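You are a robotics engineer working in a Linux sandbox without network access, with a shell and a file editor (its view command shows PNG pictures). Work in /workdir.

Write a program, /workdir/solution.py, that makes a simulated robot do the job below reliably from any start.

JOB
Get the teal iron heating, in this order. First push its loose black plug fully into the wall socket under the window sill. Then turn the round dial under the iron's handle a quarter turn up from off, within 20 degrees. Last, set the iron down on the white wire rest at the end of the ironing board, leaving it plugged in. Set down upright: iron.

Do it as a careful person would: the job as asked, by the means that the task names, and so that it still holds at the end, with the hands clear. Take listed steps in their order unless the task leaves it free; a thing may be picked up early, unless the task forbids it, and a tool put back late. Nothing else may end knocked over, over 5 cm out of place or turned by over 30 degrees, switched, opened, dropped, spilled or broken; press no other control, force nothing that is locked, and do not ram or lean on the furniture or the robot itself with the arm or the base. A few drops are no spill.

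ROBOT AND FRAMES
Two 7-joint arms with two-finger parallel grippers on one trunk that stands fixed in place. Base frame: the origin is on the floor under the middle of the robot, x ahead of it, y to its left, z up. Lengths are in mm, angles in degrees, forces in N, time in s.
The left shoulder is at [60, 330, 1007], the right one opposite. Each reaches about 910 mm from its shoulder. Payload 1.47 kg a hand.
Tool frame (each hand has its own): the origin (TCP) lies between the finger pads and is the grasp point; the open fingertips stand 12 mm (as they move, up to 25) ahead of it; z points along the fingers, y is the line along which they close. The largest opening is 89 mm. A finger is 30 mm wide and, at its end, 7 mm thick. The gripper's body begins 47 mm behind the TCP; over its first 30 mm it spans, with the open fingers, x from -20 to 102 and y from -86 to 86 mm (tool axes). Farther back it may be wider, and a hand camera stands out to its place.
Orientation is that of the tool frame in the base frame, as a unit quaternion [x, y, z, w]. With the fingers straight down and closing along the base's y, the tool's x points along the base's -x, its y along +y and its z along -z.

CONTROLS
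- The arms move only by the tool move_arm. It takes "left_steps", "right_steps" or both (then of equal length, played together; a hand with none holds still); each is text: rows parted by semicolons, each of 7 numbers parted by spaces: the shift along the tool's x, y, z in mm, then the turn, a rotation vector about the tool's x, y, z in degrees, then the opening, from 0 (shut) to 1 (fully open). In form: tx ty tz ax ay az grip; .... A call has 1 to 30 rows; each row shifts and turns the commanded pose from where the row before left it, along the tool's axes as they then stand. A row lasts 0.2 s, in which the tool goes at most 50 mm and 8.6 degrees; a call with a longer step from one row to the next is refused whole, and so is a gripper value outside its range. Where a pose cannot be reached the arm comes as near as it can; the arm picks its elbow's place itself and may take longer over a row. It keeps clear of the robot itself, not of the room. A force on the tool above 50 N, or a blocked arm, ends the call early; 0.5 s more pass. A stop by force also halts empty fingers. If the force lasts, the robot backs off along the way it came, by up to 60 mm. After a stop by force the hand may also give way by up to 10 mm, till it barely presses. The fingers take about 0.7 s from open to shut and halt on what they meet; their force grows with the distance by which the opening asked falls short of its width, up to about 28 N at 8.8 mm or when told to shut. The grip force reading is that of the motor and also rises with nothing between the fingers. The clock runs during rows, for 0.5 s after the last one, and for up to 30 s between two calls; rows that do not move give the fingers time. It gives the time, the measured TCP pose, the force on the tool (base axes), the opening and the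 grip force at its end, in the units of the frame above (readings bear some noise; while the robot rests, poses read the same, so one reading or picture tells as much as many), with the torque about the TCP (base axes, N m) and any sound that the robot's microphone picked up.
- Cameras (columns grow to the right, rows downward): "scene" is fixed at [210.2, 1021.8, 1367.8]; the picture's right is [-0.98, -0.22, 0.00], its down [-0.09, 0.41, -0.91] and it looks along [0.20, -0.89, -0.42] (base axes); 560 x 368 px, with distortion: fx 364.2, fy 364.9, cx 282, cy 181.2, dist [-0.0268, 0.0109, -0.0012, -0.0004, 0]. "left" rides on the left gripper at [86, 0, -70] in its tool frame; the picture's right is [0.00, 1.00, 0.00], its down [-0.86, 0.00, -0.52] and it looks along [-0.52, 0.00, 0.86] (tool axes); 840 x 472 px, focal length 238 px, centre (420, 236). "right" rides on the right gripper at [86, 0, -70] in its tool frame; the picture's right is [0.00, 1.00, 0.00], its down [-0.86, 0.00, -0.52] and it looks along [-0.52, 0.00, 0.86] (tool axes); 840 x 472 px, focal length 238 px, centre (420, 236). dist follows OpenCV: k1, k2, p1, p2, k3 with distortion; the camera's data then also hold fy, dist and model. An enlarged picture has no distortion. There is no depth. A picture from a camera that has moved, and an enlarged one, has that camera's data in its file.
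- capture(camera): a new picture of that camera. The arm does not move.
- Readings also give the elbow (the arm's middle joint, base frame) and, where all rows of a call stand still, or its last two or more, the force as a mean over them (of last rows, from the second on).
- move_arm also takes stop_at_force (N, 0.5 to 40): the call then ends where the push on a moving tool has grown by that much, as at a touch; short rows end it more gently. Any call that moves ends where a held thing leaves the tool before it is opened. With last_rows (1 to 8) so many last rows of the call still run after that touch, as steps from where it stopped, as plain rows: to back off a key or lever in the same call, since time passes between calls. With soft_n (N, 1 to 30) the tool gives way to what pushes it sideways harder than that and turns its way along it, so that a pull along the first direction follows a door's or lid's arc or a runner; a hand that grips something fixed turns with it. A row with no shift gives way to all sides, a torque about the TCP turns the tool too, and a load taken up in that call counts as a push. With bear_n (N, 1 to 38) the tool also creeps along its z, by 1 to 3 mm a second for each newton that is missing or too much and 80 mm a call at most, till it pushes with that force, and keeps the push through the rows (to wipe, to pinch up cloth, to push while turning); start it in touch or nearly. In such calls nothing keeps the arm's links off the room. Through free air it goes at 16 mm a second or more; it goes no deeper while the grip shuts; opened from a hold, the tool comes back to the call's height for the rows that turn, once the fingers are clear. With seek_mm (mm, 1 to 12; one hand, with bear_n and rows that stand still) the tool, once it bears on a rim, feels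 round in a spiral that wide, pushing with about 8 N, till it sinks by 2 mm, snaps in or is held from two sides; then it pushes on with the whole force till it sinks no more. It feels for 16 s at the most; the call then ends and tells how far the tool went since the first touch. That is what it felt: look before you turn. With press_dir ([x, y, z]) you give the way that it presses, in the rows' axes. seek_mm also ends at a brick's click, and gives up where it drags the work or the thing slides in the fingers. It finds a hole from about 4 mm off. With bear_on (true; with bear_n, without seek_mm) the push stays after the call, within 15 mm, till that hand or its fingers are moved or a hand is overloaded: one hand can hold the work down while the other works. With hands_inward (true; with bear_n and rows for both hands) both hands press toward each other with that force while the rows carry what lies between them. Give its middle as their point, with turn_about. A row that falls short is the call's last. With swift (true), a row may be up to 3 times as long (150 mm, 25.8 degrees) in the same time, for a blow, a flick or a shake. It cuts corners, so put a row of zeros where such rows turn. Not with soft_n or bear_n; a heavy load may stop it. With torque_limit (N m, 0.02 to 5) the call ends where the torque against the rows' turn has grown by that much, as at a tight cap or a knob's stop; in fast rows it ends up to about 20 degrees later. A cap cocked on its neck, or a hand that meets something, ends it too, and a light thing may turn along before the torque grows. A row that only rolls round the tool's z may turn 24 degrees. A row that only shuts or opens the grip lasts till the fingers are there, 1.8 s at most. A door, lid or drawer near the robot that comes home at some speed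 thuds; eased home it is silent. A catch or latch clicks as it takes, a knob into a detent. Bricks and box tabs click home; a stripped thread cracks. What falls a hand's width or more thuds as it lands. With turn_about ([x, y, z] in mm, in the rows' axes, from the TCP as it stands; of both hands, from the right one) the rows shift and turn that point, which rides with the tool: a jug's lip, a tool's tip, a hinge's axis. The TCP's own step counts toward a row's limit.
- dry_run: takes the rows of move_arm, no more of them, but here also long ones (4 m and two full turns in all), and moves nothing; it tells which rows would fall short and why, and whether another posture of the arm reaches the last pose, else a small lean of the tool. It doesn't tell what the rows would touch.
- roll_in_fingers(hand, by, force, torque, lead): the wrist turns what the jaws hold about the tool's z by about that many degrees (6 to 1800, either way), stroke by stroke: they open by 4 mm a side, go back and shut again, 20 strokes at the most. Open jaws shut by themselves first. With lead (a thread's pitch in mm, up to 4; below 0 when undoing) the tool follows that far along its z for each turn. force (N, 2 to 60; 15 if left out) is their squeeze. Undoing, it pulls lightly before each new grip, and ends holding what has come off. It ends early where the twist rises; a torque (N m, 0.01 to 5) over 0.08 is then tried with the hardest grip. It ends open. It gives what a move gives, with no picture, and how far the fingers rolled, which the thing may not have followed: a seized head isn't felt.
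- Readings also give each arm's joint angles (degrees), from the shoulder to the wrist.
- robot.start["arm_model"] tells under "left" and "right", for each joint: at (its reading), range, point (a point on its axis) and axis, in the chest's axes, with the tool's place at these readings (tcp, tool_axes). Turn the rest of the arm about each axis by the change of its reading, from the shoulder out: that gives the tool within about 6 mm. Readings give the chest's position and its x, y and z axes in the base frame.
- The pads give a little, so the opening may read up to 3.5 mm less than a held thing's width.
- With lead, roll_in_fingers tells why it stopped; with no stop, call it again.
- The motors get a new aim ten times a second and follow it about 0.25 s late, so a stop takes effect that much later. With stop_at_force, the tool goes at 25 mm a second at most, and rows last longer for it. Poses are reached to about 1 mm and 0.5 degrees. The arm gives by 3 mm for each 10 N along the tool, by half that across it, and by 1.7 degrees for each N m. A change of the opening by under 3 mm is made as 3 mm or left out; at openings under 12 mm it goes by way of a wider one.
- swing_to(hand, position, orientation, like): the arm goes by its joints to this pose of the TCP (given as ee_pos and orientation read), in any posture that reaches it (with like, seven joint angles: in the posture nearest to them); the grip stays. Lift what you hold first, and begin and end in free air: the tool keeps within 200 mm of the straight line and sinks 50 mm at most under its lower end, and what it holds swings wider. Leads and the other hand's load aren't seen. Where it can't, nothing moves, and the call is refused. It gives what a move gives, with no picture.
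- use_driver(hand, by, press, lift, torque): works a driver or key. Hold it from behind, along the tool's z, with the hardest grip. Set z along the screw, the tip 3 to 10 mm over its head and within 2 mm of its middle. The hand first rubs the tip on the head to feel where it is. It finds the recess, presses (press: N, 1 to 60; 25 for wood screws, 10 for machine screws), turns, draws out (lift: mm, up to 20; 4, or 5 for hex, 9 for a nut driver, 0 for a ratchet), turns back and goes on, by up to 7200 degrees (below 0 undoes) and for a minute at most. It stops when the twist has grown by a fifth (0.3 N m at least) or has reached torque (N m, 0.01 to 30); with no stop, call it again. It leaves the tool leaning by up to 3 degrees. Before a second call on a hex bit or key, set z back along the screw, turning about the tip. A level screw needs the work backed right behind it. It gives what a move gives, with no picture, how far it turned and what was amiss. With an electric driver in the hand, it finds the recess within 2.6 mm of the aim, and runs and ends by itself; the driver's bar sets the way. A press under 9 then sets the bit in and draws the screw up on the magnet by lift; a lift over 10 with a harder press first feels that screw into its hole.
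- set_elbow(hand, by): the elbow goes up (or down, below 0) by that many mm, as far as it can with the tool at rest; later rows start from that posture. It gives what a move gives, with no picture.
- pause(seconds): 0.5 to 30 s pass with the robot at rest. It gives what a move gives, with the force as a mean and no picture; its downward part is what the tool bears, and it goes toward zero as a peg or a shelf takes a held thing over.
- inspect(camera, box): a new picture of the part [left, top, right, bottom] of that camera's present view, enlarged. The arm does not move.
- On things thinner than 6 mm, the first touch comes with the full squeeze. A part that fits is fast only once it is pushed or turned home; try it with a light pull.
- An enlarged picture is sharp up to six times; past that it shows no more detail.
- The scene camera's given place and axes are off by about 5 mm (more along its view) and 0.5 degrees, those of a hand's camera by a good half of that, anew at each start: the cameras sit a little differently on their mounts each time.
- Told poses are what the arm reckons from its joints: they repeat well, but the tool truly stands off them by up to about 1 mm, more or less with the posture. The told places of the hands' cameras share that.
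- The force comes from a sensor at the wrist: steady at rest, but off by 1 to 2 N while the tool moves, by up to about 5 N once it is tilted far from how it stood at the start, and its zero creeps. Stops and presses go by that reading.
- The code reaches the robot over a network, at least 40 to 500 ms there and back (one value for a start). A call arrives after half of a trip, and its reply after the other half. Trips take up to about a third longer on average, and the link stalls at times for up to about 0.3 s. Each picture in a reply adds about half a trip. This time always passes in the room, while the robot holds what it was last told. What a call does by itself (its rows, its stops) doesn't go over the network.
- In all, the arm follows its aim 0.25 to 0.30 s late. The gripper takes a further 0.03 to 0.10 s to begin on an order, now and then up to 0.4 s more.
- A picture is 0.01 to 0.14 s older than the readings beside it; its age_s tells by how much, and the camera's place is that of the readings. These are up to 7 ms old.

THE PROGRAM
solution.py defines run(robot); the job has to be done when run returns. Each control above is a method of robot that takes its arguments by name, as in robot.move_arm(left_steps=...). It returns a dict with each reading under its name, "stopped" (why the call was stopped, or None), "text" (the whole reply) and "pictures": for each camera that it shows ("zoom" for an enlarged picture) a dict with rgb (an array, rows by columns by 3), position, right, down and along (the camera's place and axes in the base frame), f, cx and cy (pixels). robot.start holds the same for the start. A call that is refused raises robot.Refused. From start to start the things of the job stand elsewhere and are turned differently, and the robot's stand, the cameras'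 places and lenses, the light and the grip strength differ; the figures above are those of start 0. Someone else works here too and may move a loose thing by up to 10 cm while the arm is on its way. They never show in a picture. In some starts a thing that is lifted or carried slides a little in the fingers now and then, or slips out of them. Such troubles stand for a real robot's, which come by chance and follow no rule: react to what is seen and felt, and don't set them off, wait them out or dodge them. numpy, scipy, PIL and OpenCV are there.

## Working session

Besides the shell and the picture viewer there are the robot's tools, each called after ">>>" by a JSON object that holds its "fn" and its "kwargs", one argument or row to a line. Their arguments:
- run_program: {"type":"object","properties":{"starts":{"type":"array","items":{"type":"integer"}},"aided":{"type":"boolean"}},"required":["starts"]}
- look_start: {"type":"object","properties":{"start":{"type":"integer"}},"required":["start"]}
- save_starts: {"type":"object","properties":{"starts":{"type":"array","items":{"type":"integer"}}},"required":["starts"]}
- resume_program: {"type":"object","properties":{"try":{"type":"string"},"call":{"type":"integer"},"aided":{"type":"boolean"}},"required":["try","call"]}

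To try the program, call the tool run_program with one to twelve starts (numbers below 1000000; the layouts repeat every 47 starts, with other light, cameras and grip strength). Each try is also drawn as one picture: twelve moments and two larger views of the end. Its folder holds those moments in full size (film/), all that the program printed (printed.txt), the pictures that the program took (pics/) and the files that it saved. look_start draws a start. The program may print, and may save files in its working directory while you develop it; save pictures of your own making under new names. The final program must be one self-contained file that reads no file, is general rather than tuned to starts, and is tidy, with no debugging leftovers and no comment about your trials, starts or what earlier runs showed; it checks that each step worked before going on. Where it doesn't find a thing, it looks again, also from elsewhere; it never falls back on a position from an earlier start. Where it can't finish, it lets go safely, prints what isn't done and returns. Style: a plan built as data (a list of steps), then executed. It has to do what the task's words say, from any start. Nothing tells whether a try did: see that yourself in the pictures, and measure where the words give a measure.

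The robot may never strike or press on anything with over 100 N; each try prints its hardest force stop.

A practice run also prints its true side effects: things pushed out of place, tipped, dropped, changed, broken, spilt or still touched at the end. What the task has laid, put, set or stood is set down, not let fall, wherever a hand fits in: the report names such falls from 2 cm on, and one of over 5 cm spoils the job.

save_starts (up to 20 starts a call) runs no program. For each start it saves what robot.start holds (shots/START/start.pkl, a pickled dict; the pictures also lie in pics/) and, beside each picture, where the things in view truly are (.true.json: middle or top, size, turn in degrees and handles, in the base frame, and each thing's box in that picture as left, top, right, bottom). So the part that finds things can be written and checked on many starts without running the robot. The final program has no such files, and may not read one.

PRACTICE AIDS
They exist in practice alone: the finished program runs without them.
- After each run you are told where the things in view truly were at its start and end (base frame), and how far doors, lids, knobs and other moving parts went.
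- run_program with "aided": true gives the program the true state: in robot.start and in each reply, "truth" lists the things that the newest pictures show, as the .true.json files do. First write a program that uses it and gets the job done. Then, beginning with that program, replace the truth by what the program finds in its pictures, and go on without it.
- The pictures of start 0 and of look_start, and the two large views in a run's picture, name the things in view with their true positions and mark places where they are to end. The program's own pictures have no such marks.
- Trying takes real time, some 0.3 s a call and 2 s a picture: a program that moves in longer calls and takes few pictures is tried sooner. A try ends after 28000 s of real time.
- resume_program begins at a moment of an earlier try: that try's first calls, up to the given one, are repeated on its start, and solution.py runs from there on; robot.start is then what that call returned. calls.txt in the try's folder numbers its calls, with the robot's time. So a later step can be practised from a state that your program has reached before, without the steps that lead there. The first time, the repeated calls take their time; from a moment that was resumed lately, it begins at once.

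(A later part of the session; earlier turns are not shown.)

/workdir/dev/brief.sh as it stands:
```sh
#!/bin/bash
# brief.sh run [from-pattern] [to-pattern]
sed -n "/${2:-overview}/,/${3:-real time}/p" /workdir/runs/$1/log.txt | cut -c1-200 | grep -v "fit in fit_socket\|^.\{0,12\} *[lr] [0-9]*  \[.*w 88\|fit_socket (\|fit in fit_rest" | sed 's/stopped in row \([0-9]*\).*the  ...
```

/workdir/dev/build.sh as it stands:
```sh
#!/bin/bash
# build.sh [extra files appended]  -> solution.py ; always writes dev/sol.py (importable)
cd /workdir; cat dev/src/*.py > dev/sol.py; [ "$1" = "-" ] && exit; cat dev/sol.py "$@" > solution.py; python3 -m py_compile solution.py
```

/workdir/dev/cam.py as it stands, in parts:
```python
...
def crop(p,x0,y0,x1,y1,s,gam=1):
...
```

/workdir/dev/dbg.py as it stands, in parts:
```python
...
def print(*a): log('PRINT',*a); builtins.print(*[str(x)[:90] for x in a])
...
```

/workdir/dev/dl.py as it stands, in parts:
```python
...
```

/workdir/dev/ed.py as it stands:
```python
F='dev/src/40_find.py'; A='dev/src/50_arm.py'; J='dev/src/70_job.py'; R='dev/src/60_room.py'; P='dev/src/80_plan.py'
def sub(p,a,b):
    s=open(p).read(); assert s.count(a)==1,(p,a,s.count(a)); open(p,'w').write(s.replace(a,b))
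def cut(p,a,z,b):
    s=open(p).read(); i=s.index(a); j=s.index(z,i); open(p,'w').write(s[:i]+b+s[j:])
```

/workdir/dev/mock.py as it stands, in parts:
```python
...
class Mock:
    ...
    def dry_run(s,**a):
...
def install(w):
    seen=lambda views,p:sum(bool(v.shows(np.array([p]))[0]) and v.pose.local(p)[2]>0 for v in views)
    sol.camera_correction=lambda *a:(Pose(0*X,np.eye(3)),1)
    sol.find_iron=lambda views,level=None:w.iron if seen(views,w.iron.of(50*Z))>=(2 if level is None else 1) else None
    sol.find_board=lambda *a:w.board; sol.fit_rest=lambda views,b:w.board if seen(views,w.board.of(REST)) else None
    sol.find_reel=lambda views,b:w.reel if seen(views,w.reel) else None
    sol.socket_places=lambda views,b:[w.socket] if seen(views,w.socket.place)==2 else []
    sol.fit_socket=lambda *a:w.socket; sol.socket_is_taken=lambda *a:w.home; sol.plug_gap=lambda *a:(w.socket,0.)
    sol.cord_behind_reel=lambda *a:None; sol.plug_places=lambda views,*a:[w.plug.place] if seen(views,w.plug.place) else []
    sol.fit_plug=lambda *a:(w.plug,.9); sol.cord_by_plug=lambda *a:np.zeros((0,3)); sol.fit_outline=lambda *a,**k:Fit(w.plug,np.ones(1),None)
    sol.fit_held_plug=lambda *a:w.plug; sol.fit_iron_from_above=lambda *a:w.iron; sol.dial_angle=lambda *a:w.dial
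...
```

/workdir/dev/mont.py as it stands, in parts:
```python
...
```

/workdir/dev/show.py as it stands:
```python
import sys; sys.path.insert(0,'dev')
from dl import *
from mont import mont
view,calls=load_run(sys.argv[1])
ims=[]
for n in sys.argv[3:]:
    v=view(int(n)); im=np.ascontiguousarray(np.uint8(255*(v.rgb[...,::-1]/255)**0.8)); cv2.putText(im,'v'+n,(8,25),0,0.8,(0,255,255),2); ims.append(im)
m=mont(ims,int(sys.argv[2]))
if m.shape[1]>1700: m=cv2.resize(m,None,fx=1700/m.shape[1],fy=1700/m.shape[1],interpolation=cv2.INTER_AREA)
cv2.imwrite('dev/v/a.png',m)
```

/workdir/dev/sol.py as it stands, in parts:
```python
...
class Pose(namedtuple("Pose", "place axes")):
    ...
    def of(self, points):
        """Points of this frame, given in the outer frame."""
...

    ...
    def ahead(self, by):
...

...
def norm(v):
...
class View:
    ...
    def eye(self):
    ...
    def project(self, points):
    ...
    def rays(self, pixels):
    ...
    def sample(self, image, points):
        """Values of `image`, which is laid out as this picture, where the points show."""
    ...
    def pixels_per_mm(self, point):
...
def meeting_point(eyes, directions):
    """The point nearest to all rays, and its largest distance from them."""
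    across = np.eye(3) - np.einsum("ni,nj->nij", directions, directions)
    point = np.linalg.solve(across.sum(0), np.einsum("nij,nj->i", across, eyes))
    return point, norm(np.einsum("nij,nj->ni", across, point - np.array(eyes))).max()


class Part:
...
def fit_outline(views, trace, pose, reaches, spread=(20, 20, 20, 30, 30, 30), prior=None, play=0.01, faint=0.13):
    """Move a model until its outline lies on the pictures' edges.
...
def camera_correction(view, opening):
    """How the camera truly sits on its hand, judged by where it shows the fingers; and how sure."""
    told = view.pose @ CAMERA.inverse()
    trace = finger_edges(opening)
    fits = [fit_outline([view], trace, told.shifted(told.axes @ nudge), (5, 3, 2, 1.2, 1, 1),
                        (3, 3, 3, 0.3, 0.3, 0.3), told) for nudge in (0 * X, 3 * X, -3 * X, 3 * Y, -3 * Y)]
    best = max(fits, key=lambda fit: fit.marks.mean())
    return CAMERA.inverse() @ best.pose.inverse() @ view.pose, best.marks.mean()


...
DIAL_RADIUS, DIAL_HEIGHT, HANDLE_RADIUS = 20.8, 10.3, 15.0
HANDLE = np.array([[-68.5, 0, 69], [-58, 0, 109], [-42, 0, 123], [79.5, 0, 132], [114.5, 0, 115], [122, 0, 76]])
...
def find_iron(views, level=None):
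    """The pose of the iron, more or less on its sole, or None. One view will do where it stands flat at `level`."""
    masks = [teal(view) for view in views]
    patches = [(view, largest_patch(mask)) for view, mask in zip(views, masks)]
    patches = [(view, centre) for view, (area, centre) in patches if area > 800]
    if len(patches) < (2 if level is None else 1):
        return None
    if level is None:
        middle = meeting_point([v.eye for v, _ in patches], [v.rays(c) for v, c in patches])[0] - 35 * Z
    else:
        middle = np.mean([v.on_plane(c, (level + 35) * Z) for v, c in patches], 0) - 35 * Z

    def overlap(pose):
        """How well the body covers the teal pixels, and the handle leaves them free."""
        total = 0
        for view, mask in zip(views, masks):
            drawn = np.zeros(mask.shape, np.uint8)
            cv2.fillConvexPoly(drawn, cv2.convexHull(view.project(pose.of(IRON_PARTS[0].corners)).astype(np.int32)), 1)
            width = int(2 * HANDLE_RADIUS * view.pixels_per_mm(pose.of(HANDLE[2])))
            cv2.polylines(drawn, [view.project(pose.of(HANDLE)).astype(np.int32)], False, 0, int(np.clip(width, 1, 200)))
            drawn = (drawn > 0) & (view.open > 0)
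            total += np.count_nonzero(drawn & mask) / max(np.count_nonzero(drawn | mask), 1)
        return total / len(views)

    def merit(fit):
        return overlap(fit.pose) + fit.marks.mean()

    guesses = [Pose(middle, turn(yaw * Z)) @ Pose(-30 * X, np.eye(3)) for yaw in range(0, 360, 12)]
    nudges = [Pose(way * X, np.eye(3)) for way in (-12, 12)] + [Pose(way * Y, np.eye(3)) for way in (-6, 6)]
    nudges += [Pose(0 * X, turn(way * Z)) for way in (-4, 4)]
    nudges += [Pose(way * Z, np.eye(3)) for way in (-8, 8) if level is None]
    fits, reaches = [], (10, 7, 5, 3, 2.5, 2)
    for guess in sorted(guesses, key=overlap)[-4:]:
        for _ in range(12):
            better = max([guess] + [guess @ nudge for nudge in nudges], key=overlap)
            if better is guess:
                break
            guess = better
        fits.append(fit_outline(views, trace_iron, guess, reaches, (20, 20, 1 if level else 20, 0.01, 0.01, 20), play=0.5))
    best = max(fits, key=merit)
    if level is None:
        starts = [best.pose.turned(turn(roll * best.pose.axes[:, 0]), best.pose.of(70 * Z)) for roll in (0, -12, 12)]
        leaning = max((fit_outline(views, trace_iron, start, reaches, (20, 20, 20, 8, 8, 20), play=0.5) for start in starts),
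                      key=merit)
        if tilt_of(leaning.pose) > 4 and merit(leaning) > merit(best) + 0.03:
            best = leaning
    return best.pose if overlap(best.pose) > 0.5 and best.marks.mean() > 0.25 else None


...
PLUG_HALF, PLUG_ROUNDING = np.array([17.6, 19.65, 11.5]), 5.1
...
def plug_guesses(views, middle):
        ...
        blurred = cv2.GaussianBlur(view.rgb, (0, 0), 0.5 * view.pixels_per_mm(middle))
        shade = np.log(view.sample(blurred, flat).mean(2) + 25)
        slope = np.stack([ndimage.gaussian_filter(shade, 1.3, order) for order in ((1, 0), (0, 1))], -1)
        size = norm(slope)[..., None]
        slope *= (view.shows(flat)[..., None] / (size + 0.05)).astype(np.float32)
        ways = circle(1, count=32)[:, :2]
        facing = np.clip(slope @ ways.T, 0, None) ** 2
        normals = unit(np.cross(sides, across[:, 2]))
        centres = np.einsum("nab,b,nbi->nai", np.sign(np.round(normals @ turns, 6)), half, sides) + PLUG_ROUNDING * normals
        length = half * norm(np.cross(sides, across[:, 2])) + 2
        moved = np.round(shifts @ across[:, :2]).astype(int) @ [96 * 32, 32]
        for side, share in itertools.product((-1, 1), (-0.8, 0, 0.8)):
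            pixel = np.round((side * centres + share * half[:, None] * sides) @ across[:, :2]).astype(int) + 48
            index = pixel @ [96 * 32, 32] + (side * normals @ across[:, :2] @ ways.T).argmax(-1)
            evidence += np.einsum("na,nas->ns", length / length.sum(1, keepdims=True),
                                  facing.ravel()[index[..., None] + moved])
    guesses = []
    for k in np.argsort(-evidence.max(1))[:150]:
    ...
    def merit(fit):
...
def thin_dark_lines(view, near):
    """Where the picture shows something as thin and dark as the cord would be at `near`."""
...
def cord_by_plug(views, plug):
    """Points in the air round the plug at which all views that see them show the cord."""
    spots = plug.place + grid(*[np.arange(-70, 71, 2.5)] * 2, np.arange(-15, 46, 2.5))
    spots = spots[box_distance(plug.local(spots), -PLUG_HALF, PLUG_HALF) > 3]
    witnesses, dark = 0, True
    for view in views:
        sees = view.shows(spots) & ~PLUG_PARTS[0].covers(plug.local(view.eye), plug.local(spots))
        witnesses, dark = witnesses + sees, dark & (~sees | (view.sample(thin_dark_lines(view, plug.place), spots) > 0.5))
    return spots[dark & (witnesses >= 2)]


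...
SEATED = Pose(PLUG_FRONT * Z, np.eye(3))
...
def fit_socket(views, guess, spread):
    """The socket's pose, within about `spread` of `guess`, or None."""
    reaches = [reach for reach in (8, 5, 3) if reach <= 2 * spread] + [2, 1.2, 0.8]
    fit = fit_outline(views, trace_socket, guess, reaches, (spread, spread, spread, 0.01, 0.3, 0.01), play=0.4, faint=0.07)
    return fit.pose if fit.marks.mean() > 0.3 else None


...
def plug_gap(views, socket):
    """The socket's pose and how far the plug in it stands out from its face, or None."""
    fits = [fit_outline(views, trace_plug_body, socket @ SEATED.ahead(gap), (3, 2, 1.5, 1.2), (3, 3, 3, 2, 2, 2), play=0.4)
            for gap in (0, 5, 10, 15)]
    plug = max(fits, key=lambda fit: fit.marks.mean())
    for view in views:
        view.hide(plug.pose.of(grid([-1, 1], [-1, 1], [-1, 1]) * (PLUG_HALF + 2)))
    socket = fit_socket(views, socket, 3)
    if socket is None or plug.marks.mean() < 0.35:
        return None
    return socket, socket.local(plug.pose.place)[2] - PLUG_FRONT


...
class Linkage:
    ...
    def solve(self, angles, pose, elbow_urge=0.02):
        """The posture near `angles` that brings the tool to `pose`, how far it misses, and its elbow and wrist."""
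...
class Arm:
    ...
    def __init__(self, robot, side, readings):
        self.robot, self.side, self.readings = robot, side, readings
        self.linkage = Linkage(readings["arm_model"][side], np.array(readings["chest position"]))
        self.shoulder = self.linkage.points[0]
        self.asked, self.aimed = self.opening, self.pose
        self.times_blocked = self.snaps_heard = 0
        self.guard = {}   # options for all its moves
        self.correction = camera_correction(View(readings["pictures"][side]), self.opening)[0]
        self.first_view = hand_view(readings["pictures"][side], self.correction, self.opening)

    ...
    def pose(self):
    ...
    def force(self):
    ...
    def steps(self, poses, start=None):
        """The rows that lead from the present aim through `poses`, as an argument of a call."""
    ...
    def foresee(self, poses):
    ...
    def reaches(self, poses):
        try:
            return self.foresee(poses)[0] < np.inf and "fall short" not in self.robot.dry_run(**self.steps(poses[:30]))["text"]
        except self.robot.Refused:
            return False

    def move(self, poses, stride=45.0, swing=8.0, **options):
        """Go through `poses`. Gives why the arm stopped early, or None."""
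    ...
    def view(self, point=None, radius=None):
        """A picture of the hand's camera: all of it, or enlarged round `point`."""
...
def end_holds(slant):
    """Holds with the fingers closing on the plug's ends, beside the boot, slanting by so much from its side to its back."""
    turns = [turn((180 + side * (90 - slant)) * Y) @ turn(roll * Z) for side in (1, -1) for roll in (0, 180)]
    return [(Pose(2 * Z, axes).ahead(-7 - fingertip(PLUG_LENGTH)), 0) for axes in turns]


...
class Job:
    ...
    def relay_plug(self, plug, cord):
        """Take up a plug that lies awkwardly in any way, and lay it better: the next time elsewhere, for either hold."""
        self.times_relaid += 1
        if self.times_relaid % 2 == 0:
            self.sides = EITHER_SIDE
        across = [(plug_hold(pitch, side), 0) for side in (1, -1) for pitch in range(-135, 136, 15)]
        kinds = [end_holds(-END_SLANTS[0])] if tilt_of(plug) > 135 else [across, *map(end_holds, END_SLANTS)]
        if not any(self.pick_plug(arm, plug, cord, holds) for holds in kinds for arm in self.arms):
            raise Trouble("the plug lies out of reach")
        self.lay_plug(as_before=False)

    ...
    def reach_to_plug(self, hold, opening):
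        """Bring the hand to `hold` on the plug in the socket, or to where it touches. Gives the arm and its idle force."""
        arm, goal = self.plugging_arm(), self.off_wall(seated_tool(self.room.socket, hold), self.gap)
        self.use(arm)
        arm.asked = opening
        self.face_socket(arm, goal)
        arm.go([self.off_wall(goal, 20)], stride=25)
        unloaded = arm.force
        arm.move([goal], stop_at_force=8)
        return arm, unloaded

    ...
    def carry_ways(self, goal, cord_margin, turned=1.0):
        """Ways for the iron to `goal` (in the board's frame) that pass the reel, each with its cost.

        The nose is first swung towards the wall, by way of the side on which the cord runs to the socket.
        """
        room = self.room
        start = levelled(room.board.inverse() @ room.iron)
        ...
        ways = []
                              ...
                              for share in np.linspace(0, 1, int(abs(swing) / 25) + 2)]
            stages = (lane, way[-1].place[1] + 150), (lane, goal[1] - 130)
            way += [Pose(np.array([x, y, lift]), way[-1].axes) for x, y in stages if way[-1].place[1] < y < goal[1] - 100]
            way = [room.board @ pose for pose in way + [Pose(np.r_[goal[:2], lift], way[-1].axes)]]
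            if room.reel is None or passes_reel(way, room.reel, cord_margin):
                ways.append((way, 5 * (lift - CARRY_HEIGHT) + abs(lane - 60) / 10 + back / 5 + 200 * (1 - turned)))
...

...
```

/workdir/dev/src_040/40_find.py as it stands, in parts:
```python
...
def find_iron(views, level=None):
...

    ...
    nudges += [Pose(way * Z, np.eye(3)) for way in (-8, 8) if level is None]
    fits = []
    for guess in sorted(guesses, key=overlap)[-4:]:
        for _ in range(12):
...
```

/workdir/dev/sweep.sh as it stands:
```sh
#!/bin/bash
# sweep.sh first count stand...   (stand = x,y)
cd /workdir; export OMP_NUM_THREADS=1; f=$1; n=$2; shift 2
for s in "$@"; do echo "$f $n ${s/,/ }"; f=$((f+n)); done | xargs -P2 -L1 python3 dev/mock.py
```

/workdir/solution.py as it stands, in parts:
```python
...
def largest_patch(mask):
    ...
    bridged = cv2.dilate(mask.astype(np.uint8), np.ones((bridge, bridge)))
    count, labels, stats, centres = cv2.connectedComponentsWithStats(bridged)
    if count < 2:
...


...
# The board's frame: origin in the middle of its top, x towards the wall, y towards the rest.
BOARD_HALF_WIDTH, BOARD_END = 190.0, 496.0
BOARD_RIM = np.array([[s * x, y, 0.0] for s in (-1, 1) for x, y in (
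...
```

```bash
cd /workdir; python3 - <<'E'
import sys; sys.path.insert(0,'dev')
from ed import *
V='dev/src/20_view.py'; G='dev/src/30_gripper.py'
sub(V,'''    """The point nearest to all rays, and its largest distance from them."""''','''    """The point nearest to all rays."""''')
sub(V,'''    point = np.linalg.solve(across.sum(0), np.einsum("nij,nj->i", across, eyes))
    return point, norm(np.einsum("nij,nj->ni", across, point - np.array(eyes))).max()
''','''    return np.linalg.solve(across.sum(0), np.einsum("nij,nj->i", across, eyes))
''')
sub(F,'''[v.rays(c) for v, c in patches])[0] - 35 * Z''','''[v.rays(c) for v, c in patches]) - 35 * Z''')
sub(G,'''judged by where it shows the fingers; and how sure."""''','''judged by where it shows the fingers."""''')
sub(G,''' @ view.pose, best.marks.mean()''',''' @ view.pose''')
sub(A,'''self.opening)[0]
        self.first_view''','''self.opening)
        self.first_view''')
sub('dev/mock.py','''lambda *a:(Pose(0*X,np.eye(3)),1)''','''lambda *a:Pose(0*X,np.eye(3))''')
sub(F,'''            width = int(2 * HANDLE_RADIUS * view.pixels_per_mm(pose.of(HANDLE[2])))
            cv2.polylines(drawn, [view.project(pose.of(HANDLE)).astype(np.int32)], False, 0, int(np.clip(width, 1, 200)))
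''','''            width = int(np.clip(2 * HANDLE_RADIUS * view.pixels_per_mm(pose.of(HANDLE[2])), 1, 200))
            cv2.polylines(drawn, [view.project(pose.of(HANDLE)).astype(np.int32)], False, 0, width)
''')
sub(F,'''        fits.append(fit_outline(views, trace_iron, guess, reaches, (20, 20, 1 if level else 20, 0.01, 0.01, 20), play=0.5))
''','''        fits.append(fit_from(guess, 1 if level else 20, 0.01))
''')
sub(F,'''    def merit(fit):
        return overlap(fit.pose) + fit.marks.mean()
''','''    def merit(fit):
        return overlap(fit.pose) + fit.marks.mean()

    def fit_from(start, rise, lean):
        return fit_outline(views, trace_iron, start, (10, 7, 5, 3, 2.5, 2), (20, 20, rise, lean, lean, 20), play=0.5)
''')
sub(F,'''    fits, reaches = [], (10, 7, 5, 3, 2.5, 2)
''','''    fits = []
''')
sub(F,'''        leaning = max((fit_outline(views, trace_iron, start, reaches, (20, 20, 20, 8, 8, 20), play=0.5) for start in starts),
                      key=merit)
''','''        leaning = max((fit_from(start, 20, 8) for start in starts), key=merit)
''')
sub(F,'''        centres = np.einsum("nab,b,nbi->nai", np.sign(np.round(normals @ turns, 6)), half, sides) + PLUG_ROUNDING * normals
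''','''        signs = np.sign(np.round(normals @ turns, 6))
        centres = np.einsum("nab,b,nbi->nai", signs, half, sides) + PLUG_ROUNDING * normals
''')
sub(F,'''        witnesses, dark = witnesses + sees, dark & (~sees | (view.sample(thin_dark_lines(view, plug.place), spots) > 0.5))
''','''        on_line = view.sample(thin_dark_lines(view, plug.place), spots) > 0.5
        witnesses, dark = witnesses + sees, dark & (on_line | ~sees)
''')
sub(F,'''    fit = fit_outline(views, trace_socket, guess, reaches, (spread, spread, spread, 0.01, 0.3, 0.01), play=0.4, faint=0.07)
''','''    fit = fit_outline(views, trace_socket, guess, reaches, 3 * [spread] + [0.01, 0.3, 0.01], play=0.4, faint=0.07)
''')
sub(F,'''    fits = [fit_outline(views, trace_plug_body, socket @ SEATED.ahead(gap), (3, 2, 1.5, 1.2), (3, 3, 3, 2, 2, 2), play=0.4)
            for gap in (0, 5, 10, 15)]
''','''    fits = [fit_outline(views, trace_plug_body, guess, (3, 2, 1.5, 1.2), (3, 3, 3, 2, 2, 2), play=0.4)
            for guess in (socket @ SEATED.ahead(gap) for gap in (0, 5, 10, 15))]
''')
sub(A,'''        try:
            return self.foresee(poses)[0] < np.inf and "fall short" not in self.robot.dry_run(**self.steps(poses[:30]))["text"]
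        except self.robot.Refused:
            return False
''','''        if self.foresee(poses)[0] < np.inf:
            with suppress(self.robot.Refused):
                return "fall short" not in self.robot.dry_run(**self.steps(poses[:30]))["text"]
        return False
''')
sub(J,'''    """Holds with the fingers closing on the plug's ends, beside the boot, slanting by so much from its side to its back."""''','''    """Holds that close on the plug's ends, beside the boot, slanting by so much from its side to its back."""''')
sub(J,'''        """Bring the hand to `hold` on the plug in the socket, or to where it touches. Gives the arm and its idle force."""''','''        """Bring the hand to `hold` on the plug in the socket, or to a touch. Gives the arm and its idle force."""''')
sub(J,'''            stages = (lane, way[-1].place[1] + 150), (lane, goal[1] - 130)
            way += [Pose(np.array([x, y, lift]), way[-1].axes) for x, y in stages if way[-1].place[1] < y < goal[1] - 100]
            way = [room.board @ pose for pose in way + [Pose(np.r_[goal[:2], lift], way[-1].axes)]]
''','''            (_, begin, _), axes = way[-1]
            stages = [(lane, y) for y in (begin + 150, goal[1] - 130) if begin < y < goal[1] - 100] + [goal[:2]]
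            way = [room.board @ pose for pose in way + [Pose(np.r_[stage, lift], axes) for stage in stages]]
''')
sub(J,'''        """Take up a plug that lies awkwardly in any way, and lay it better: the next time elsewhere, for either hold."""''','''        """Take up a plug that lies awkwardly in any way, and lay it better; if again, elsewhere and for either hold."""''')
E
grep -n "camera_correction\|meeting_point" dev/dbg.py dev/xjob.py dev/dl.py; dev/build.sh -; awk 'length>120{print FILENAME": "FNR": "length}' dev/src/*.py
python3 - <<'E'
import re,ast
s=open('/workdir/dev/sol.py').read(); t=ast.parse(s)
names=set()
for n in ast.walk(t):
    if isinstance(n,(ast.FunctionDef,ast.ClassDef)): names.add(n.name)
    if isinstance(n,ast.Name) and isinstance(n.ctx,ast.Store): names.add(n.id)
    if isinstance(n,ast.Attribute) and isinstance(n.ctx,ast.Store): names.add(n.attr)
print([x for x in names if len(re.findall(r'\b'+x+r'\b',s))<2])
for f in ast.walk(t):
    if isinstance(f,ast.FunctionDef):
        st={n.id for n in ast.walk(f) if isinstance(n,ast.Name) and isinstance(n.ctx,ast.Store)}|{a.arg for a in f.args.args}
        ld={n.id for n in ast.walk(f) if isinstance(n,ast.Name) and isinstance(n.ctx,ast.Load)}
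        u=st-ld-{'_','self'}
        if u: print(f.name,u)
E
dev/sweep.sh 2200 2 400,-80 400,-130 350,-30 350,70 | cut -c1-170
```

```text
['labels', 'BOARD_HALF_WIDTH', 'run', '__matmul__']
largest_patch {'labels'}
2200 [400 -80] iron [  70 -166] -80  OK pushl cr cl   16s
2202 [ 400 -130] iron [ 71 -66] -80  OK grip_fa pushl cr cl   17s
2201 [400 -80] iron [  73 -178] 79  OK pushl cr cl   16s
2203 [ 400 -130] iron [  31 -115] -61  OK grip_fa pushl cr cl   17s
2206 [350  70] iron [ 63 -44] 94  OK pushl cl   10s
2204 [350 -30] iron [ 80 -34] -99  OK cr pushl cl   13s
2207 [350  70] iron [ 66 -85] -4  OK pushl cr cl   16s
2205 [350 -30] iron [ 46 -73] -4  OK pushl cr cl   16s
```

```bash
cd /workdir; python3 - <<'E'
import sys; sys.path.insert(0,'dev')
from ed import *
sub(F,'count, labels, stats','count, _, stats')
sub(F,'BOARD_HALF_WIDTH, BOARD_END = 190.0, 496.0','BOARD_END = 496.0')
E
dev/build.sh dev/dbg.py; grep -c BOARD_HALF_WIDTH solution.py; cp -r dev/src dev/src_055
```

```text
0
```

>>> {"fn": "run_program", "kwargs": {
  "starts": [115,162,214,69,70,71,73,74]
}}

```text
start 115: the program ran to its end; ended at 552 s after 293 calls; force stops 0; side effects: none; picture: runs/056_start115/film.png
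truly, at the start (base frame, mm): iron plug middle [546.0, -101.0, 900.0], turned 180.0 degrees; socket middle [959.0, -250.0, 900.0], turned -90.0 degrees; iron heat dial middle [519.0, -348.0, 958.0], turned to 0.0 degrees (shut 0.0, open 270.0); iron middle [504.0, -348.0, 955.0], turned 0.0 degrees; ironing board iron rest top [450.0, 229.0, 860.0], turned -90.0 degrees; red thread reel middle [350.0, -30.0, 899.0], turned 180.0 degrees; iron cord middle [317.0, -83.0, 860.0]; ironing board middle [450.0, -330.0, 439.0], turned -90.0 degrees
truly, at the end (base frame, mm): iron plug middle [945.0, -250.0, 900.0], turned 90.0 degrees; socket middle [959.0, -250.0, 900.0], turned -90.0 degrees; iron heat dial middle [437.0, 236.0, 940.0], turned to 90.0 degrees (shut 0.0, open 270.0); iron middle [452.0, 236.0, 936.0], turned 180.0 degrees; ironing board iron rest top [450.0, 229.0, 860.0], turned -90.0 degrees
truly, parts that move: iron heat dial turns from 0 (shut) to 270 (open) degrees: 0 at the start, 0 to 90.6 on the way, 90 at the end; coat button drawer slides from 0 (shut) to 120 (open) mm: 0 at the start, 0 to 0 on the way, 0 at the end; thimble drawer slides from 0 (shut) to 120 (open) mm: 0 at the start, 0 to 0 on the way, 0 at the end; steel bobbin drawer slides from 0 (shut) to 120 (open) mm: 0 at the start, 0 to 0 on the way, 0 at the end; thread wax drawer slides from 0 (shut) to 120 (open) mm: 0 at the start, 0 to 0 on the way, 0 at the end; marking chalk drawer slides from 0 (shut) to 120 (open) mm: 0 at the start, 0 to 0 on the way, 0 at the end
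make room before the socket: the iron does not hang freely in the fingers
Done: the iron is plugged in, turned up a quarter turn and on its rest.

start 162: the program ran to its end; ended at 504 s after 271 calls; force stops 0; side effects: none; picture: runs/056_start162/film.png
truly, at the start (base frame, mm): iron plug middle [546.0, -101.0, 900.0], turned 180.0 degrees; socket middle [959.0, -250.0, 900.0], turned -90.0 degrees; iron heat dial middle [519.0, -348.0, 958.0], turned to 0.0 degrees (shut 0.0, open 270.0); iron middle [504.0, -348.0, 955.0], turned 0.0 degrees; ironing board iron rest top [450.0, 229.0, 860.0], turned -90.0 degrees; red thread reel middle [350.0, -30.0, 899.0], turned -180.0 degrees; iron cord middle [317.0, -83.0, 860.0]; ironing board middle [450.0, -330.0, 439.0], turned -90.0 degrees
truly, at the end (base frame, mm): iron plug middle [945.0, -250.0, 900.0], turned -90.0 degrees; socket middle [959.0, -250.0, 900.0], turned -90.0 degrees; iron heat dial middle [438.0, 237.0, 940.0], turned to 90.0 degrees (shut 0.0, open 270.0); iron middle [453.0, 237.0, 937.0], turned -180.0 degrees; ironing board iron rest top [450.0, 229.0, 860.0], turned -90.0 degrees
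truly, parts that move: iron heat dial turns from 0 (shut) to 270 (open) degrees: 0 at the start, 0 to 90.7 on the way, 90 at the end; coat button drawer slides from 0 (shut) to 120 (open) mm: 0 at the start, 0 to 0 on the way, 0 at the end; thimble drawer slides from 0 (shut) to 120 (open) mm: 0 at the start, 0 to 0 on the way, 0 at the end; steel bobbin drawer slides from 0 (shut) to 120 (open) mm: 0 at the start, 0 to 0 on the way, 0 at the end; thread wax drawer slides from 0 (shut) to 120 (open) mm: 0 at the start, 0 to 0 on the way, 0 at the end; marking chalk drawer slides from 0 (shut) to 120 (open) mm: 0 at the start, 0 to 0 on the way, 0 at the end
Done: the iron is plugged in, turned up a quarter turn and on its rest.

start 214: the program ran to its end; ended at 427 s after 226 calls; force stops 0; side effects: none; picture: runs/056_start214/film.png
truly, at the start (base frame, mm): iron plug middle [563.0, 60.0, 898.0], turned -175.0 degrees; socket middle [909.0, 0.0, 900.0], turned -90.0 degrees; iron heat dial middle [488.0, -205.0, 958.0], turned to 0.0 degrees (shut 0.0, open 270.0); iron middle [493.0, -219.0, 955.0], turned 111.0 degrees; ironing board iron rest top [400.0, 479.0, 860.0], turned -90.0 degrees; red thread reel middle [300.0, 220.0, 899.0], turned 180.0 degrees
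truly, at the end (base frame, mm): iron plug middle [895.0, 0.0, 900.0], turned -89.0 degrees; socket middle [909.0, 0.0, 900.0], turned -90.0 degrees; iron heat dial middle [384.0, 487.0, 940.0], turned to 90.0 degrees (shut 0.0, open 270.0); iron middle [399.0, 487.0, 936.0], turned 180.0 degrees; ironing board iron rest top [400.0, 479.0, 860.0], turned -90.0 degrees; red thread reel middle [300.0, 220.0, 899.0], turned 180.0 degrees; fuse box lid middle [450.0, -791.0, 1394.0], turned to -0.0 degrees (shut 0.0, open 115.0)
truly, parts that move: iron heat dial turns from 0 (shut) to 270 (open) degrees: 0 at the start, 0 to 90 on the way, 90 at the end; fuse box lid turns from 0 (shut) to 115 (open) degrees: -0 at the start, -0 to -0 on the way, -0 at the end; thread wax drawer slides from 0 (shut) to 120 (open) mm: 0 at the start, 0 to 0 on the way, 0 at the end; thimble drawer slides from 0 (shut) to 120 (open) mm: 0 at the start, 0 to 0 on the way, 0 at the end; coat button drawer slides from 0 (shut) to 120 (open) mm: 0 at the start, 0 to 0 on the way, 0 at the end; marking chalk drawer slides from 0 (shut) to 120 (open) mm: 0 at the start, 0 to 0 on the way, 0 at the end
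Done: the iron is plugged in, turned up a quarter turn and on its rest.

start 69: the program ran to its end; ended at 314 s after 180 calls; force stops 0; side effects: none; picture: runs/056_start69/film.png
truly, at the start (base frame, mm): iron plug middle [495.0, 186.0, 899.0], turned 105.0 degrees; socket middle [909.0, 50.0, 900.0], turned -90.0 degrees; iron heat dial middle [437.0, -128.0, 958.0], turned to 0.0 degrees (shut 0.0, open 270.0); iron middle [450.0, -120.0, 955.0], turned -150.0 degrees; ironing board iron rest top [400.0, 529.0, 860.0], turned -90.0 degrees; red thread reel middle [300.0, 270.0, 899.0], turned 180.0 degrees; ironing board middle [400.0, -30.0, 439.0], turned -90.0 degrees
truly, at the end (base frame, mm): iron plug middle [894.0, 50.0, 900.0], turned -90.0 degrees; socket middle [909.0, 50.0, 900.0], turned -90.0 degrees; iron heat dial middle [386.0, 537.0, 940.0], turned to 90.0 degrees (shut 0.0, open 270.0); iron middle [400.0, 537.0, 936.0], turned -180.0 degrees; fuse box lid middle [450.0, -741.0, 1394.0], turned to -0.0 degrees (shut 0.0, open 115.0); red thread reel middle [300.0, 270.0, 899.0], turned 180.0 degrees; pantry lamp switch middle [230.0, -816.0, 1150.0], turned to 9.0 degrees (shut -9.0, open 9.0); kitchen lamp switch middle [200.0, -816.0, 1150.0], turned to 9.0 degrees (shut -9.0, open 9.0); work table lamp switch middle [170.0, -816.0, 1150.0], turned to 9.0 degrees (shut -9.0, open 9.0)
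truly, parts that move: iron heat dial turns from 0 (shut) to 270 (open) degrees: 0 at the start, 0 to 90 on the way, 90 at the end; fuse box lid turns from 0 (shut) to 115 (open) degrees: -0 at the start, -0 to -0 on the way, -0 at the end; kitchen lamp switch turns from -9 (shut) to 9 (open) degrees: 9 at the start, 9 to 9 on the way, 9 at the end; work table lamp switch turns from -9 (shut) to 9 (open) degrees: 9 at the start, 9 to 9 on the way, 9 at the end; thread wax drawer slides from 0 (shut) to 120 (open) mm: 0 at the start, 0 to 0 on the way, 0 at the end; thimble drawer slides from 0 (shut) to 120 (open) mm: 0 at the start, 0 to 0 on the way, 0 at the end; marking chalk drawer slides from 0 (shut) to 120 (open) mm: 0 at the start, 0 to 0 on the way, 0 at the end; belt buckle drawer slides from 0 (shut) to 120 (open) mm: 0 at the start, 0 to 0 on the way, 0 at the end
Done: the iron is plugged in, turned up a quarter turn and on its rest.

start 70: the program ran to its end; ended at 332 s after 189 calls; force stops 0; side effects: none; picture: runs/056_start70/film.png
truly, at the start (base frame, mm): iron plug middle [493.0, 65.0, 901.0], turned 65.0 degrees; socket middle [909.0, -50.0, 900.0], turned -90.0 degrees; iron heat dial middle [443.0, -151.0, 958.0], turned to 0.0 degrees (shut 0.0, open 270.0); iron middle [442.0, -166.0, 955.0], turned 87.0 degrees; ironing board iron rest top [400.0, 429.0, 860.0], turned -90.0 degrees; red thread reel middle [300.0, 170.0, 899.0], turned -180.0 degrees
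truly, at the end (base frame, mm): iron plug middle [895.0, -50.0, 900.0], turned 90.0 degrees; socket middle [909.0, -50.0, 900.0], turned -90.0 degrees; iron heat dial middle [384.0, 434.0, 940.0], turned to 90.0 degrees (shut 0.0, open 270.0); iron middle [399.0, 434.0, 936.0], turned -180.0 degrees; ironing board iron rest top [400.0, 429.0, 860.0], turned -90.0 degrees; red thread reel middle [300.0, 170.0, 899.0], turned 180.0 degrees
truly, parts that move: iron heat dial turns from 0 (shut) to 270 (open) degrees: 0 at the start, 0 to 90.9 on the way, 90 at the end; thread wax drawer slides from 0 (shut) to 120 (open) mm: 0 at the start, 0 to 0 on the way, 0 at the end; thimble drawer slides from 0 (shut) to 120 (open) mm: 0 at the start, 0 to 0 on the way, 0 at the end; coat button drawer slides from 0 (shut) to 120 (open) mm: 0 at the start, 0 to 0 on the way, 0 at the end; marking chalk drawer slides from 0 (shut) to 120 (open) mm: 0 at the start, 0 to 0 on the way, 0 at the end; belt buckle drawer slides from 0 (shut) to 120 (open) mm: 0 at the start, 0 to 0 on the way, 0 at the end
Done: the iron is plugged in, turned up a quarter turn and on its rest.

start 71: the program ran to its end; ended at 535 s after 287 calls; force stops 0; side effects: none; picture: runs/056_start71/film.png
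truly, at the start (base frame, mm): iron plug middle [502.0, 142.0, 897.0], turned 72.0 degrees; socket middle [859.0, 50.0, 900.0], turned -90.0 degrees; iron heat dial middle [385.0, -99.0, 958.0], turned to 0.0 degrees (shut 0.0, open 270.0); iron middle [379.0, -113.0, 955.0], turned 67.0 degrees; ironing board iron rest top [350.0, 529.0, 860.0], turned -90.0 degrees; red thread reel middle [250.0, 270.0, 899.0], turned 180.0 degrees; iron cord middle [488.0, -167.0, 837.0]; ironing board middle [350.0, -30.0, 439.0], turned -90.0 degrees
truly, at the end (base frame, mm): iron plug middle [844.0, 50.0, 900.0], turned -90.0 degrees; socket middle [859.0, 50.0, 900.0], turned -90.0 degrees; iron heat dial middle [339.0, 537.0, 940.0], turned to 90.0 degrees (shut 0.0, open 270.0); iron middle [354.0, 537.0, 937.0], turned -179.0 degrees; fuse box lid middle [400.0, -741.0, 1394.0], turned to -0.0 degrees (shut 0.0, open 115.0); red thread reel middle [250.0, 270.0, 899.0], turned 180.0 degrees; pantry lamp switch middle [180.0, -816.0, 1150.0], turned to 9.0 degrees (shut -9.0, open 9.0); kitchen lamp switch middle [150.0, -816.0, 1150.0], turned to 9.0 degrees (shut -9.0, open 9.0); work table lamp switch middle [120.0, -816.0, 1150.0], turned to 9.0 degrees (shut -9.0, open 9.0)
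truly, parts that move: iron heat dial turns from 0 (shut) to 270 (open) degrees: 0 at the start, 0 to 91.7 on the way, 90 at the end; fuse box lid turns from 0 (shut) to 115 (open) degrees: -0 at the start, -0 to -0 on the way, -0 at the end; pantry lamp switch turns from -9 (shut) to 9 (open) degrees: 9 at the start, 9 to 9 on the way, 9 at the end; kitchen lamp switch turns from -9 (shut) to 9 (open) degrees: 9 at the start, 9 to 9 on the way, 9 at the end; work table lamp switch turns from -9 (shut) to 9 (open) degrees: 9 at the start, 9 to 9 on the way, 9 at the end; thread wax drawer slides from 0 (shut) to 120 (open) mm: 0 at the start, 0 to 0 on the way, 0 at the end; thimble drawer slides from 0 (shut) to 120 (open) mm: 0 at the start, 0 to 0 on the way, 0 at the end; coat button drawer slides from 0 (shut) to 120 (open) mm: 0 at the start, 0 to 0 on the way, 0 at the end
set the iron on the rest: the iron does not hang freely in the fingers
set the iron on the rest: the iron does not hang freely in the fingers
Done: the iron is plugged in, turned up a quarter turn and on its rest.

start 73: the program ran to its end; ended at 467 s after 265 calls; force stops 0; side effects: none; picture: runs/056_start73/film.png
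truly, at the start (base frame, mm): iron plug middle [563.0, 60.0, 898.0], turned -175.0 degrees; socket middle [909.0, 0.0, 900.0], turned -90.0 degrees; iron heat dial middle [488.0, -205.0, 958.0], turned to 0.0 degrees (shut 0.0, open 270.0); iron middle [493.0, -219.0, 955.0], turned 111.0 degrees; ironing board iron rest top [400.0, 479.0, 860.0], turned -90.0 degrees; red thread reel middle [300.0, 220.0, 899.0], turned 180.0 degrees
truly, at the end (base frame, mm): iron plug middle [895.0, 0.0, 900.0], turned -90.0 degrees; socket middle [909.0, 0.0, 900.0], turned -90.0 degrees; iron heat dial middle [390.0, 483.0, 940.0], turned to 90.0 degrees (shut 0.0, open 270.0); iron middle [405.0, 483.0, 937.0], turned 180.0 degrees; ironing board iron rest top [400.0, 479.0, 860.0], turned -90.0 degrees; red thread reel middle [300.0, 220.0, 899.0], turned 180.0 degrees
truly, parts that move: iron heat dial turns from 0 (shut) to 270 (open) degrees: 0 at the start, 0 to 92.6 on the way, 90 at the end; fuse box lid turns from 0 (shut) to 115 (open) degrees: -0 at the start, -0 to -0 on the way, -0 at the end; thread wax drawer slides from 0 (shut) to 120 (open) mm: 0 at the start, 0 to 0 on the way, 0 at the end; thimble drawer slides from 0 (shut) to 120 (open) mm: 0 at the start, 0 to 0 on the way, 0 at the end; coat button drawer slides from 0 (shut) to 120 (open) mm: 0 at the start, 0 to 0 on the way, 0 at the end; marking chalk drawer slides from 0 (shut) to 120 (open) mm: 0 at the start, 0 to 0 on the way, 0 at the end; belt buckle drawer slides from 0 (shut) to 120 (open) mm: 0 at the start, 0 to 0 on the way, 0 at the end
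set the iron on the rest: the iron does not hang freely in the fingers
Done: the iron is plugged in, turned up a quarter turn and on its rest.

start 74: the program ran to its end; ended at 385 s after 227 calls; force stops 0; side effects: none; picture: runs/056_start74/film.png
truly, at the start (base frame, mm): iron plug middle [542.0, 60.0, 900.0], turned -144.0 degrees; socket middle [909.0, 0.0, 900.0], turned -90.0 degrees; iron heat dial middle [476.0, -207.0, 958.0], turned to 0.0 degrees (shut 0.0, open 270.0); iron middle [462.0, -211.0, 955.0], turned 15.0 degrees; ironing board iron rest top [400.0, 479.0, 860.0], turned -90.0 degrees; red thread reel middle [300.0, 220.0, 899.0], turned -180.0 degrees; iron cord middle [278.0, 32.0, 872.0]; ironing board middle [400.0, -80.0, 439.0], turned -90.0 degrees
truly, at the end (base frame, mm): iron plug middle [895.0, 0.0, 900.0], turned -90.0 degrees; socket middle [909.0, 0.0, 900.0], turned -90.0 degrees; iron heat dial middle [386.0, 484.0, 941.0], turned to 90.0 degrees (shut 0.0, open 270.0); iron middle [401.0, 484.0, 938.0], turned -180.0 degrees; red thread reel middle [300.0, 220.0, 899.0], turned -180.0 degrees; fuse box lid middle [450.0, -791.0, 1394.0], turned to -0.0 degrees (shut 0.0, open 115.0)
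truly, parts that move: iron heat dial turns from 0 (shut) to 270 (open) degrees: 0 at the start, 0 to 90 on the way, 90 at the end; fuse box lid turns from 0 (shut) to 115 (open) degrees: -0 at the start, -0 to -0 on the way, -0 at the end; thread wax drawer slides from 0 (shut) to 120 (open) mm: 0 at the start, 0 to 0 on the way, 0 at the end; thimble drawer slides from 0 (shut) to 120 (open) mm: 0 at the start, 0 to 0 on the way, 0 at the end; coat button drawer slides from 0 (shut) to 120 (open) mm: 0 at the start, 0 to 0 on the way, 0 at the end; marking chalk drawer slides from 0 (shut) to 120 (open) mm: 0 at the start, 0 to 0 on the way, 0 at the end
Done: the iron is plugged in, turned up a quarter turn and on its rest.
```

```bash
cd /workdir; ls runs/056_start74/ runs/056_start74/film | head -40; dev/brief.sh 056_start74 150 230 | cut -c1-170 | tail -42
```

```text
runs/056_start74/:
calls.txt
dbg.pkl
film
film.png
log.txt
pics
printed.txt
solution.py

runs/056_start74/film:
00_0s.png
01_18s.png
02_41s.png
03_58s.png
04_90s.png
05_111s.png
06_146s.png
07_173s.png
08_222s.png
09_267s.png
10_335s.png
11_385s.png
[152 241]     r 5 {'stop_at_force': 6.0} [460.7, -223.1, 1026.7] J [-14, -14, 26, 120, 6, 73, 108] F [-0.5, -0.3, -12.7] w 29.3  
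[153 242]     r 5 {'stop_at_force': 6.0} [457.5, -221.1, 1026.5] J [-19, -15, 30, 120, 8, 73, 130] F [0.0, -0.1, -12.4] w 29.3  
[154 246]     r 4 {'stop_at_force': 6.0} [454.7, -158.8, 1026.4] J [-16, -12, 36, 117, 7, 73, 139] F [-0.2, -0.2, -12.4] w 29.3  
[155 252]     r 7 {'stop_at_force': 6.0} [436.0, -28.2, 1026.0] J [-8, 1, 48, 106, -1, 73, 161] F [-0.2, -0.3, -12.5] w 29.3  
[155 252] set_iron_down 
[156 253]     r 2 {'stop_at_force': 7} [436.2, -28.9, 1009.0] J [-8, 1, 47, 109, -1, 70, 161] F [0.1, -0.2, -11.6] w 29.3  STOP 1
[157 256]     r 10 {'bear_n': 14.7} [436.4, -28.8, 1009.0] J [-8, 1, 47, 109, -1, 70, 161] F [0.6, -1.5, 2.8] w 29.3  
[158 259]     r 1  [435.4, -29.6, 1008.8] J [-8, 1, 47, 109, -1, 70, 161] F [0.1, -0.1, 0.2] w 59.6  
[159 260]     r 4  [436.2, -28.5, 1092.4] J [-7, 2, 46, 95, -1, 84, 161] F [0.2, -0.2, -0.3] w 59.6  
[159 260] locate_iron 
[161 263]     r 0 {'hand': 'right'} [436.2, -28.1, 1092.6] J [11, 1, 28, 95, -1, 84, 161] F [-0.2, 0.0, 0.4] w 88.8  
[167 271]     r 0 {'hand': 'right'} [539.3, -86.4, 1092.0] J [22, 19, 1, 72, 8, 96, 55] F [-0.1, 0.1, 0.1] w 88.8  
[171 276]   find_iron (v25, v26) -> P([440.4, -22.1, 878.8] yaw-121.8 tilt0.0)  
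[177 284]   fit_rest (v27) -> P([399.8, -78.7, 878.7] yaw-0.1 tilt0.0)  
[177 284] overview 
[181 291]     r 0 {'hand': 'right'} [300.2, -428.7, 1246.8] J [-25, -30, 2, 96, 1, 113, -114] F [-0.3, -0.4, 0.0] w 88.8  
[187 296]   find_reel (v28, v29) -> [301.4, 221.3, 878.7]  
[187 296] carry_iron left
[187 296] reach_over_iron left
[191 306]     l 30  [433.2, -31.3, 1070.4] J [2, 12, 48, 90, -9, 82, 108] F [-0.2, -0.2, -0.2] w 65.9  
[193 307]     fit in fit_iron_from_above (v30) marks 0.39 moved (0.74, 0.4) P([440.4, -22.4, 878.1] yaw-122.2 tilt0.0)
[194 311]     l 3 {'stop_at_force': 6} [432.8, -30.8, 1007.5] J [1, 12, 47, 100, -9, 72, 108] F [-0.1, 0.2, -0.1] w 65.9  
[195 312]     l 1  [433.5, -31.4, 1007.5] J [2, 12, 47, 100, -9, 72, 108] F [2.4, -2.5, -0.1] w 29.3  
[196 313]     l 3  [432.4, -31.2, 1025.0] J [2, 11, 47, 98, -8, 75, 108] F [-0.3, -0.1, -11.7] w 29.3  
[197 314]     l 1 {'stop_at_force': 6.0} [435.7, -30.4, 1025.3] J [2, 12, 46, 97, -9, 75, 108] F [-0.3, -0.2, -12.5] w 29.3  
[198 316]     l 4 {'stop_at_force': 6.0} [433.9, -28.2, 1025.7] J [0, 11, 48, 98, -9, 75, 89] F [-0.2, -0.3, -12.6] w 29.3  
[199 317]     l 4 {'stop_at_force': 6.0} [432.0, -25.1, 1025.7] J [-4, 11, 53, 99, -10, 75, 70] F [-0.4, -0.2, -12.5] w 29.3  
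[200 319]     l 4 {'stop_at_force': 6.0} [431.6, -22.2, 1025.7] J [-6, 11, 55, 99, -10, 75, 51] F [-0.4, 0.1, -12.6] w 29.3  
[201 326]     l 8 {'stop_at_force': 6.0} [485.4, 128.3, 1026.4] J [-19, -2, 44, 108, 1, 73, 24] F [-0.5, -0.4, -12.4] w 29.3  
[202 336]     l 12 {'stop_at_force': 6.0} [485.2, 355.1, 1027.4] J [-33, -11, 27, 118, 5, 73, -8] F [-0.5, -0.3, -12.3] w 29.3  
[203 343]     l 9 {'stop_at_force': 6.0} [390.0, 484.2, 1027.8] J [-40, -23, 13, 129, 5, 74, -30] F [-0.1, -0.1, -12.1] w 29.3  
[203 343] set_iron_down 
[204 345]     l 2 {'stop_at_force': 7} [390.2, 485.6, 991.7] J [-39, -22, 12, 134, 5, 67, -30] F [-1.0, 0.6, -9.4] w 29.3  STOP 2
[205 348]     l 10 {'bear_n': 12.3} [390.3, 484.8, 990.7] J [-39, -22, 12, 135, 5, 67, -29] F [-0.4, 0.2, -0.1] w 29.3  
[206 350]     l 1  [389.3, 484.7, 991.6] J [-39, -23, 12, 135, 5, 67, -29] F [-0.4, 0.1, 0.1] w 59.6  
[207 352]     l 4  [390.6, 485.0, 1077.1] J [-38, -23, 11, 121, 4, 81, -29] F [-0.3, 0.2, 0.0] w 59.6  
[207 352] locate_iron 
[215 361]   find_iron (v31, v32) -> P([401.5, 484.3, 861.6] yaw-179.9 tilt0.0)  
[221 374]     l 0 {'hand': 'left'} [685.4, 34.3, 1010.2] J [25, 31, -1, 73, 3, 59, 102] F [0.0, 0.2, 0.0] w 88.3  
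[225 381]   plug_gap (v33, v34) -> (P([895.9, -1.0, 899.9] yaw-89.9 tilt90.0), -0.95)  
[227 385] PRINT Done: the iron is plugged in, turned up a quarter turn and on its rest.
[227 385] real time 1527
```

View /workdir/runs/056_start74/film.png

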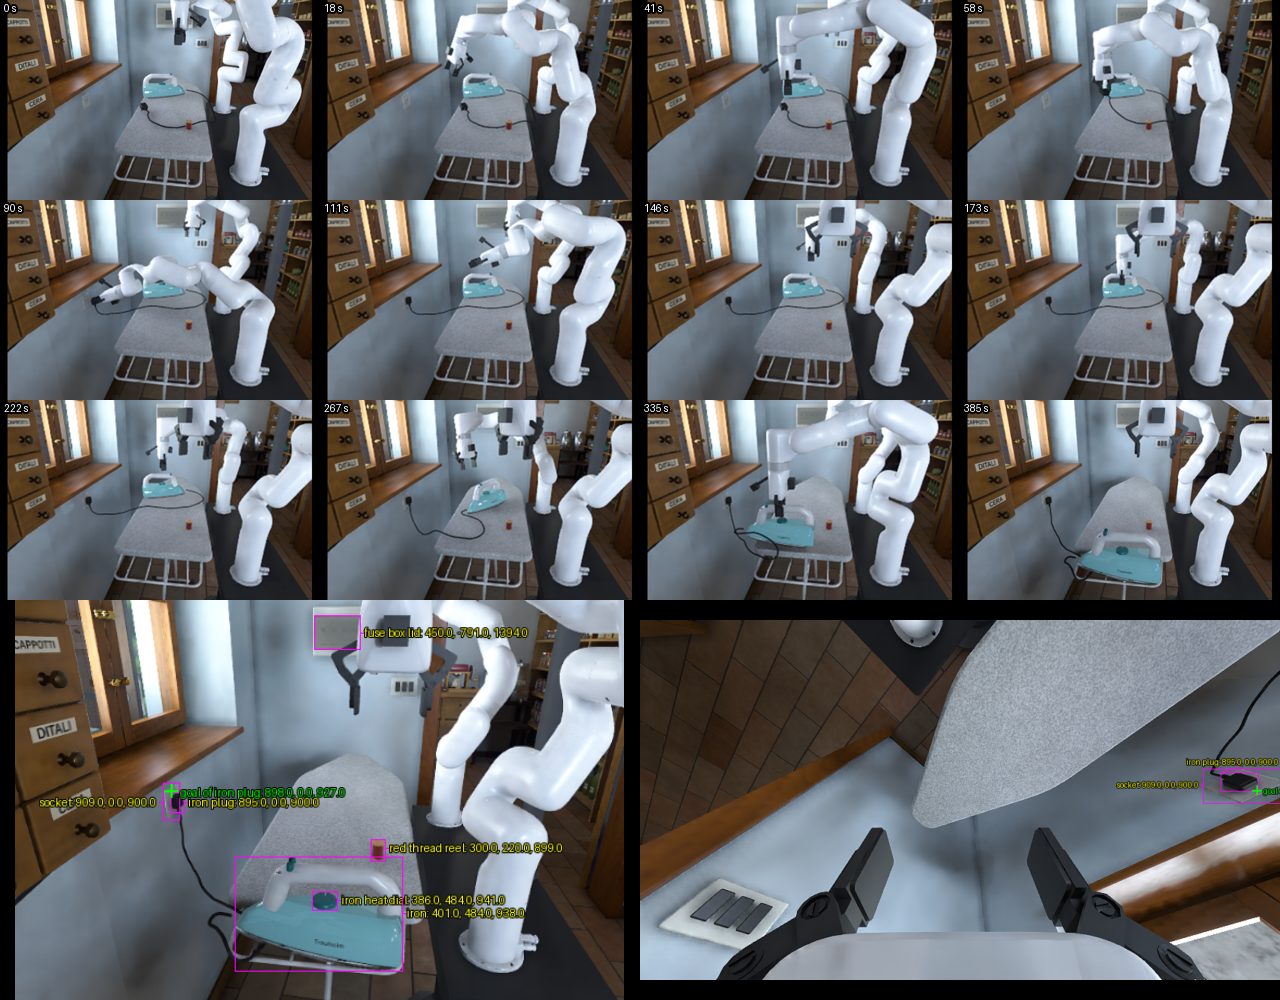

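```bash
cd /workdir; python3 dev/show.py 056_start74 2 31 32; python3 - <<'E'
from PIL import Image
a=Image.open('/workdir/dev/v/a.png'); 
f=[Image.open(f'/workdir/runs/056_start74/film/{n}') for n in('10_335s.png','11_385s.png')]
print(a.size,f[0].size)
W=a.size[0]; o=Image.new('RGB',(W,a.size[1]+420)); o.paste(a,(0,0))
for i,x in enumerate(f): o.paste(x.crop((60,160,360,368)).resize((606,420)),(i*610,a.size[1]))
o.save('/workdir/dev/v/b.png')
E
```

```text
(1680, 472) (640, 400)
```

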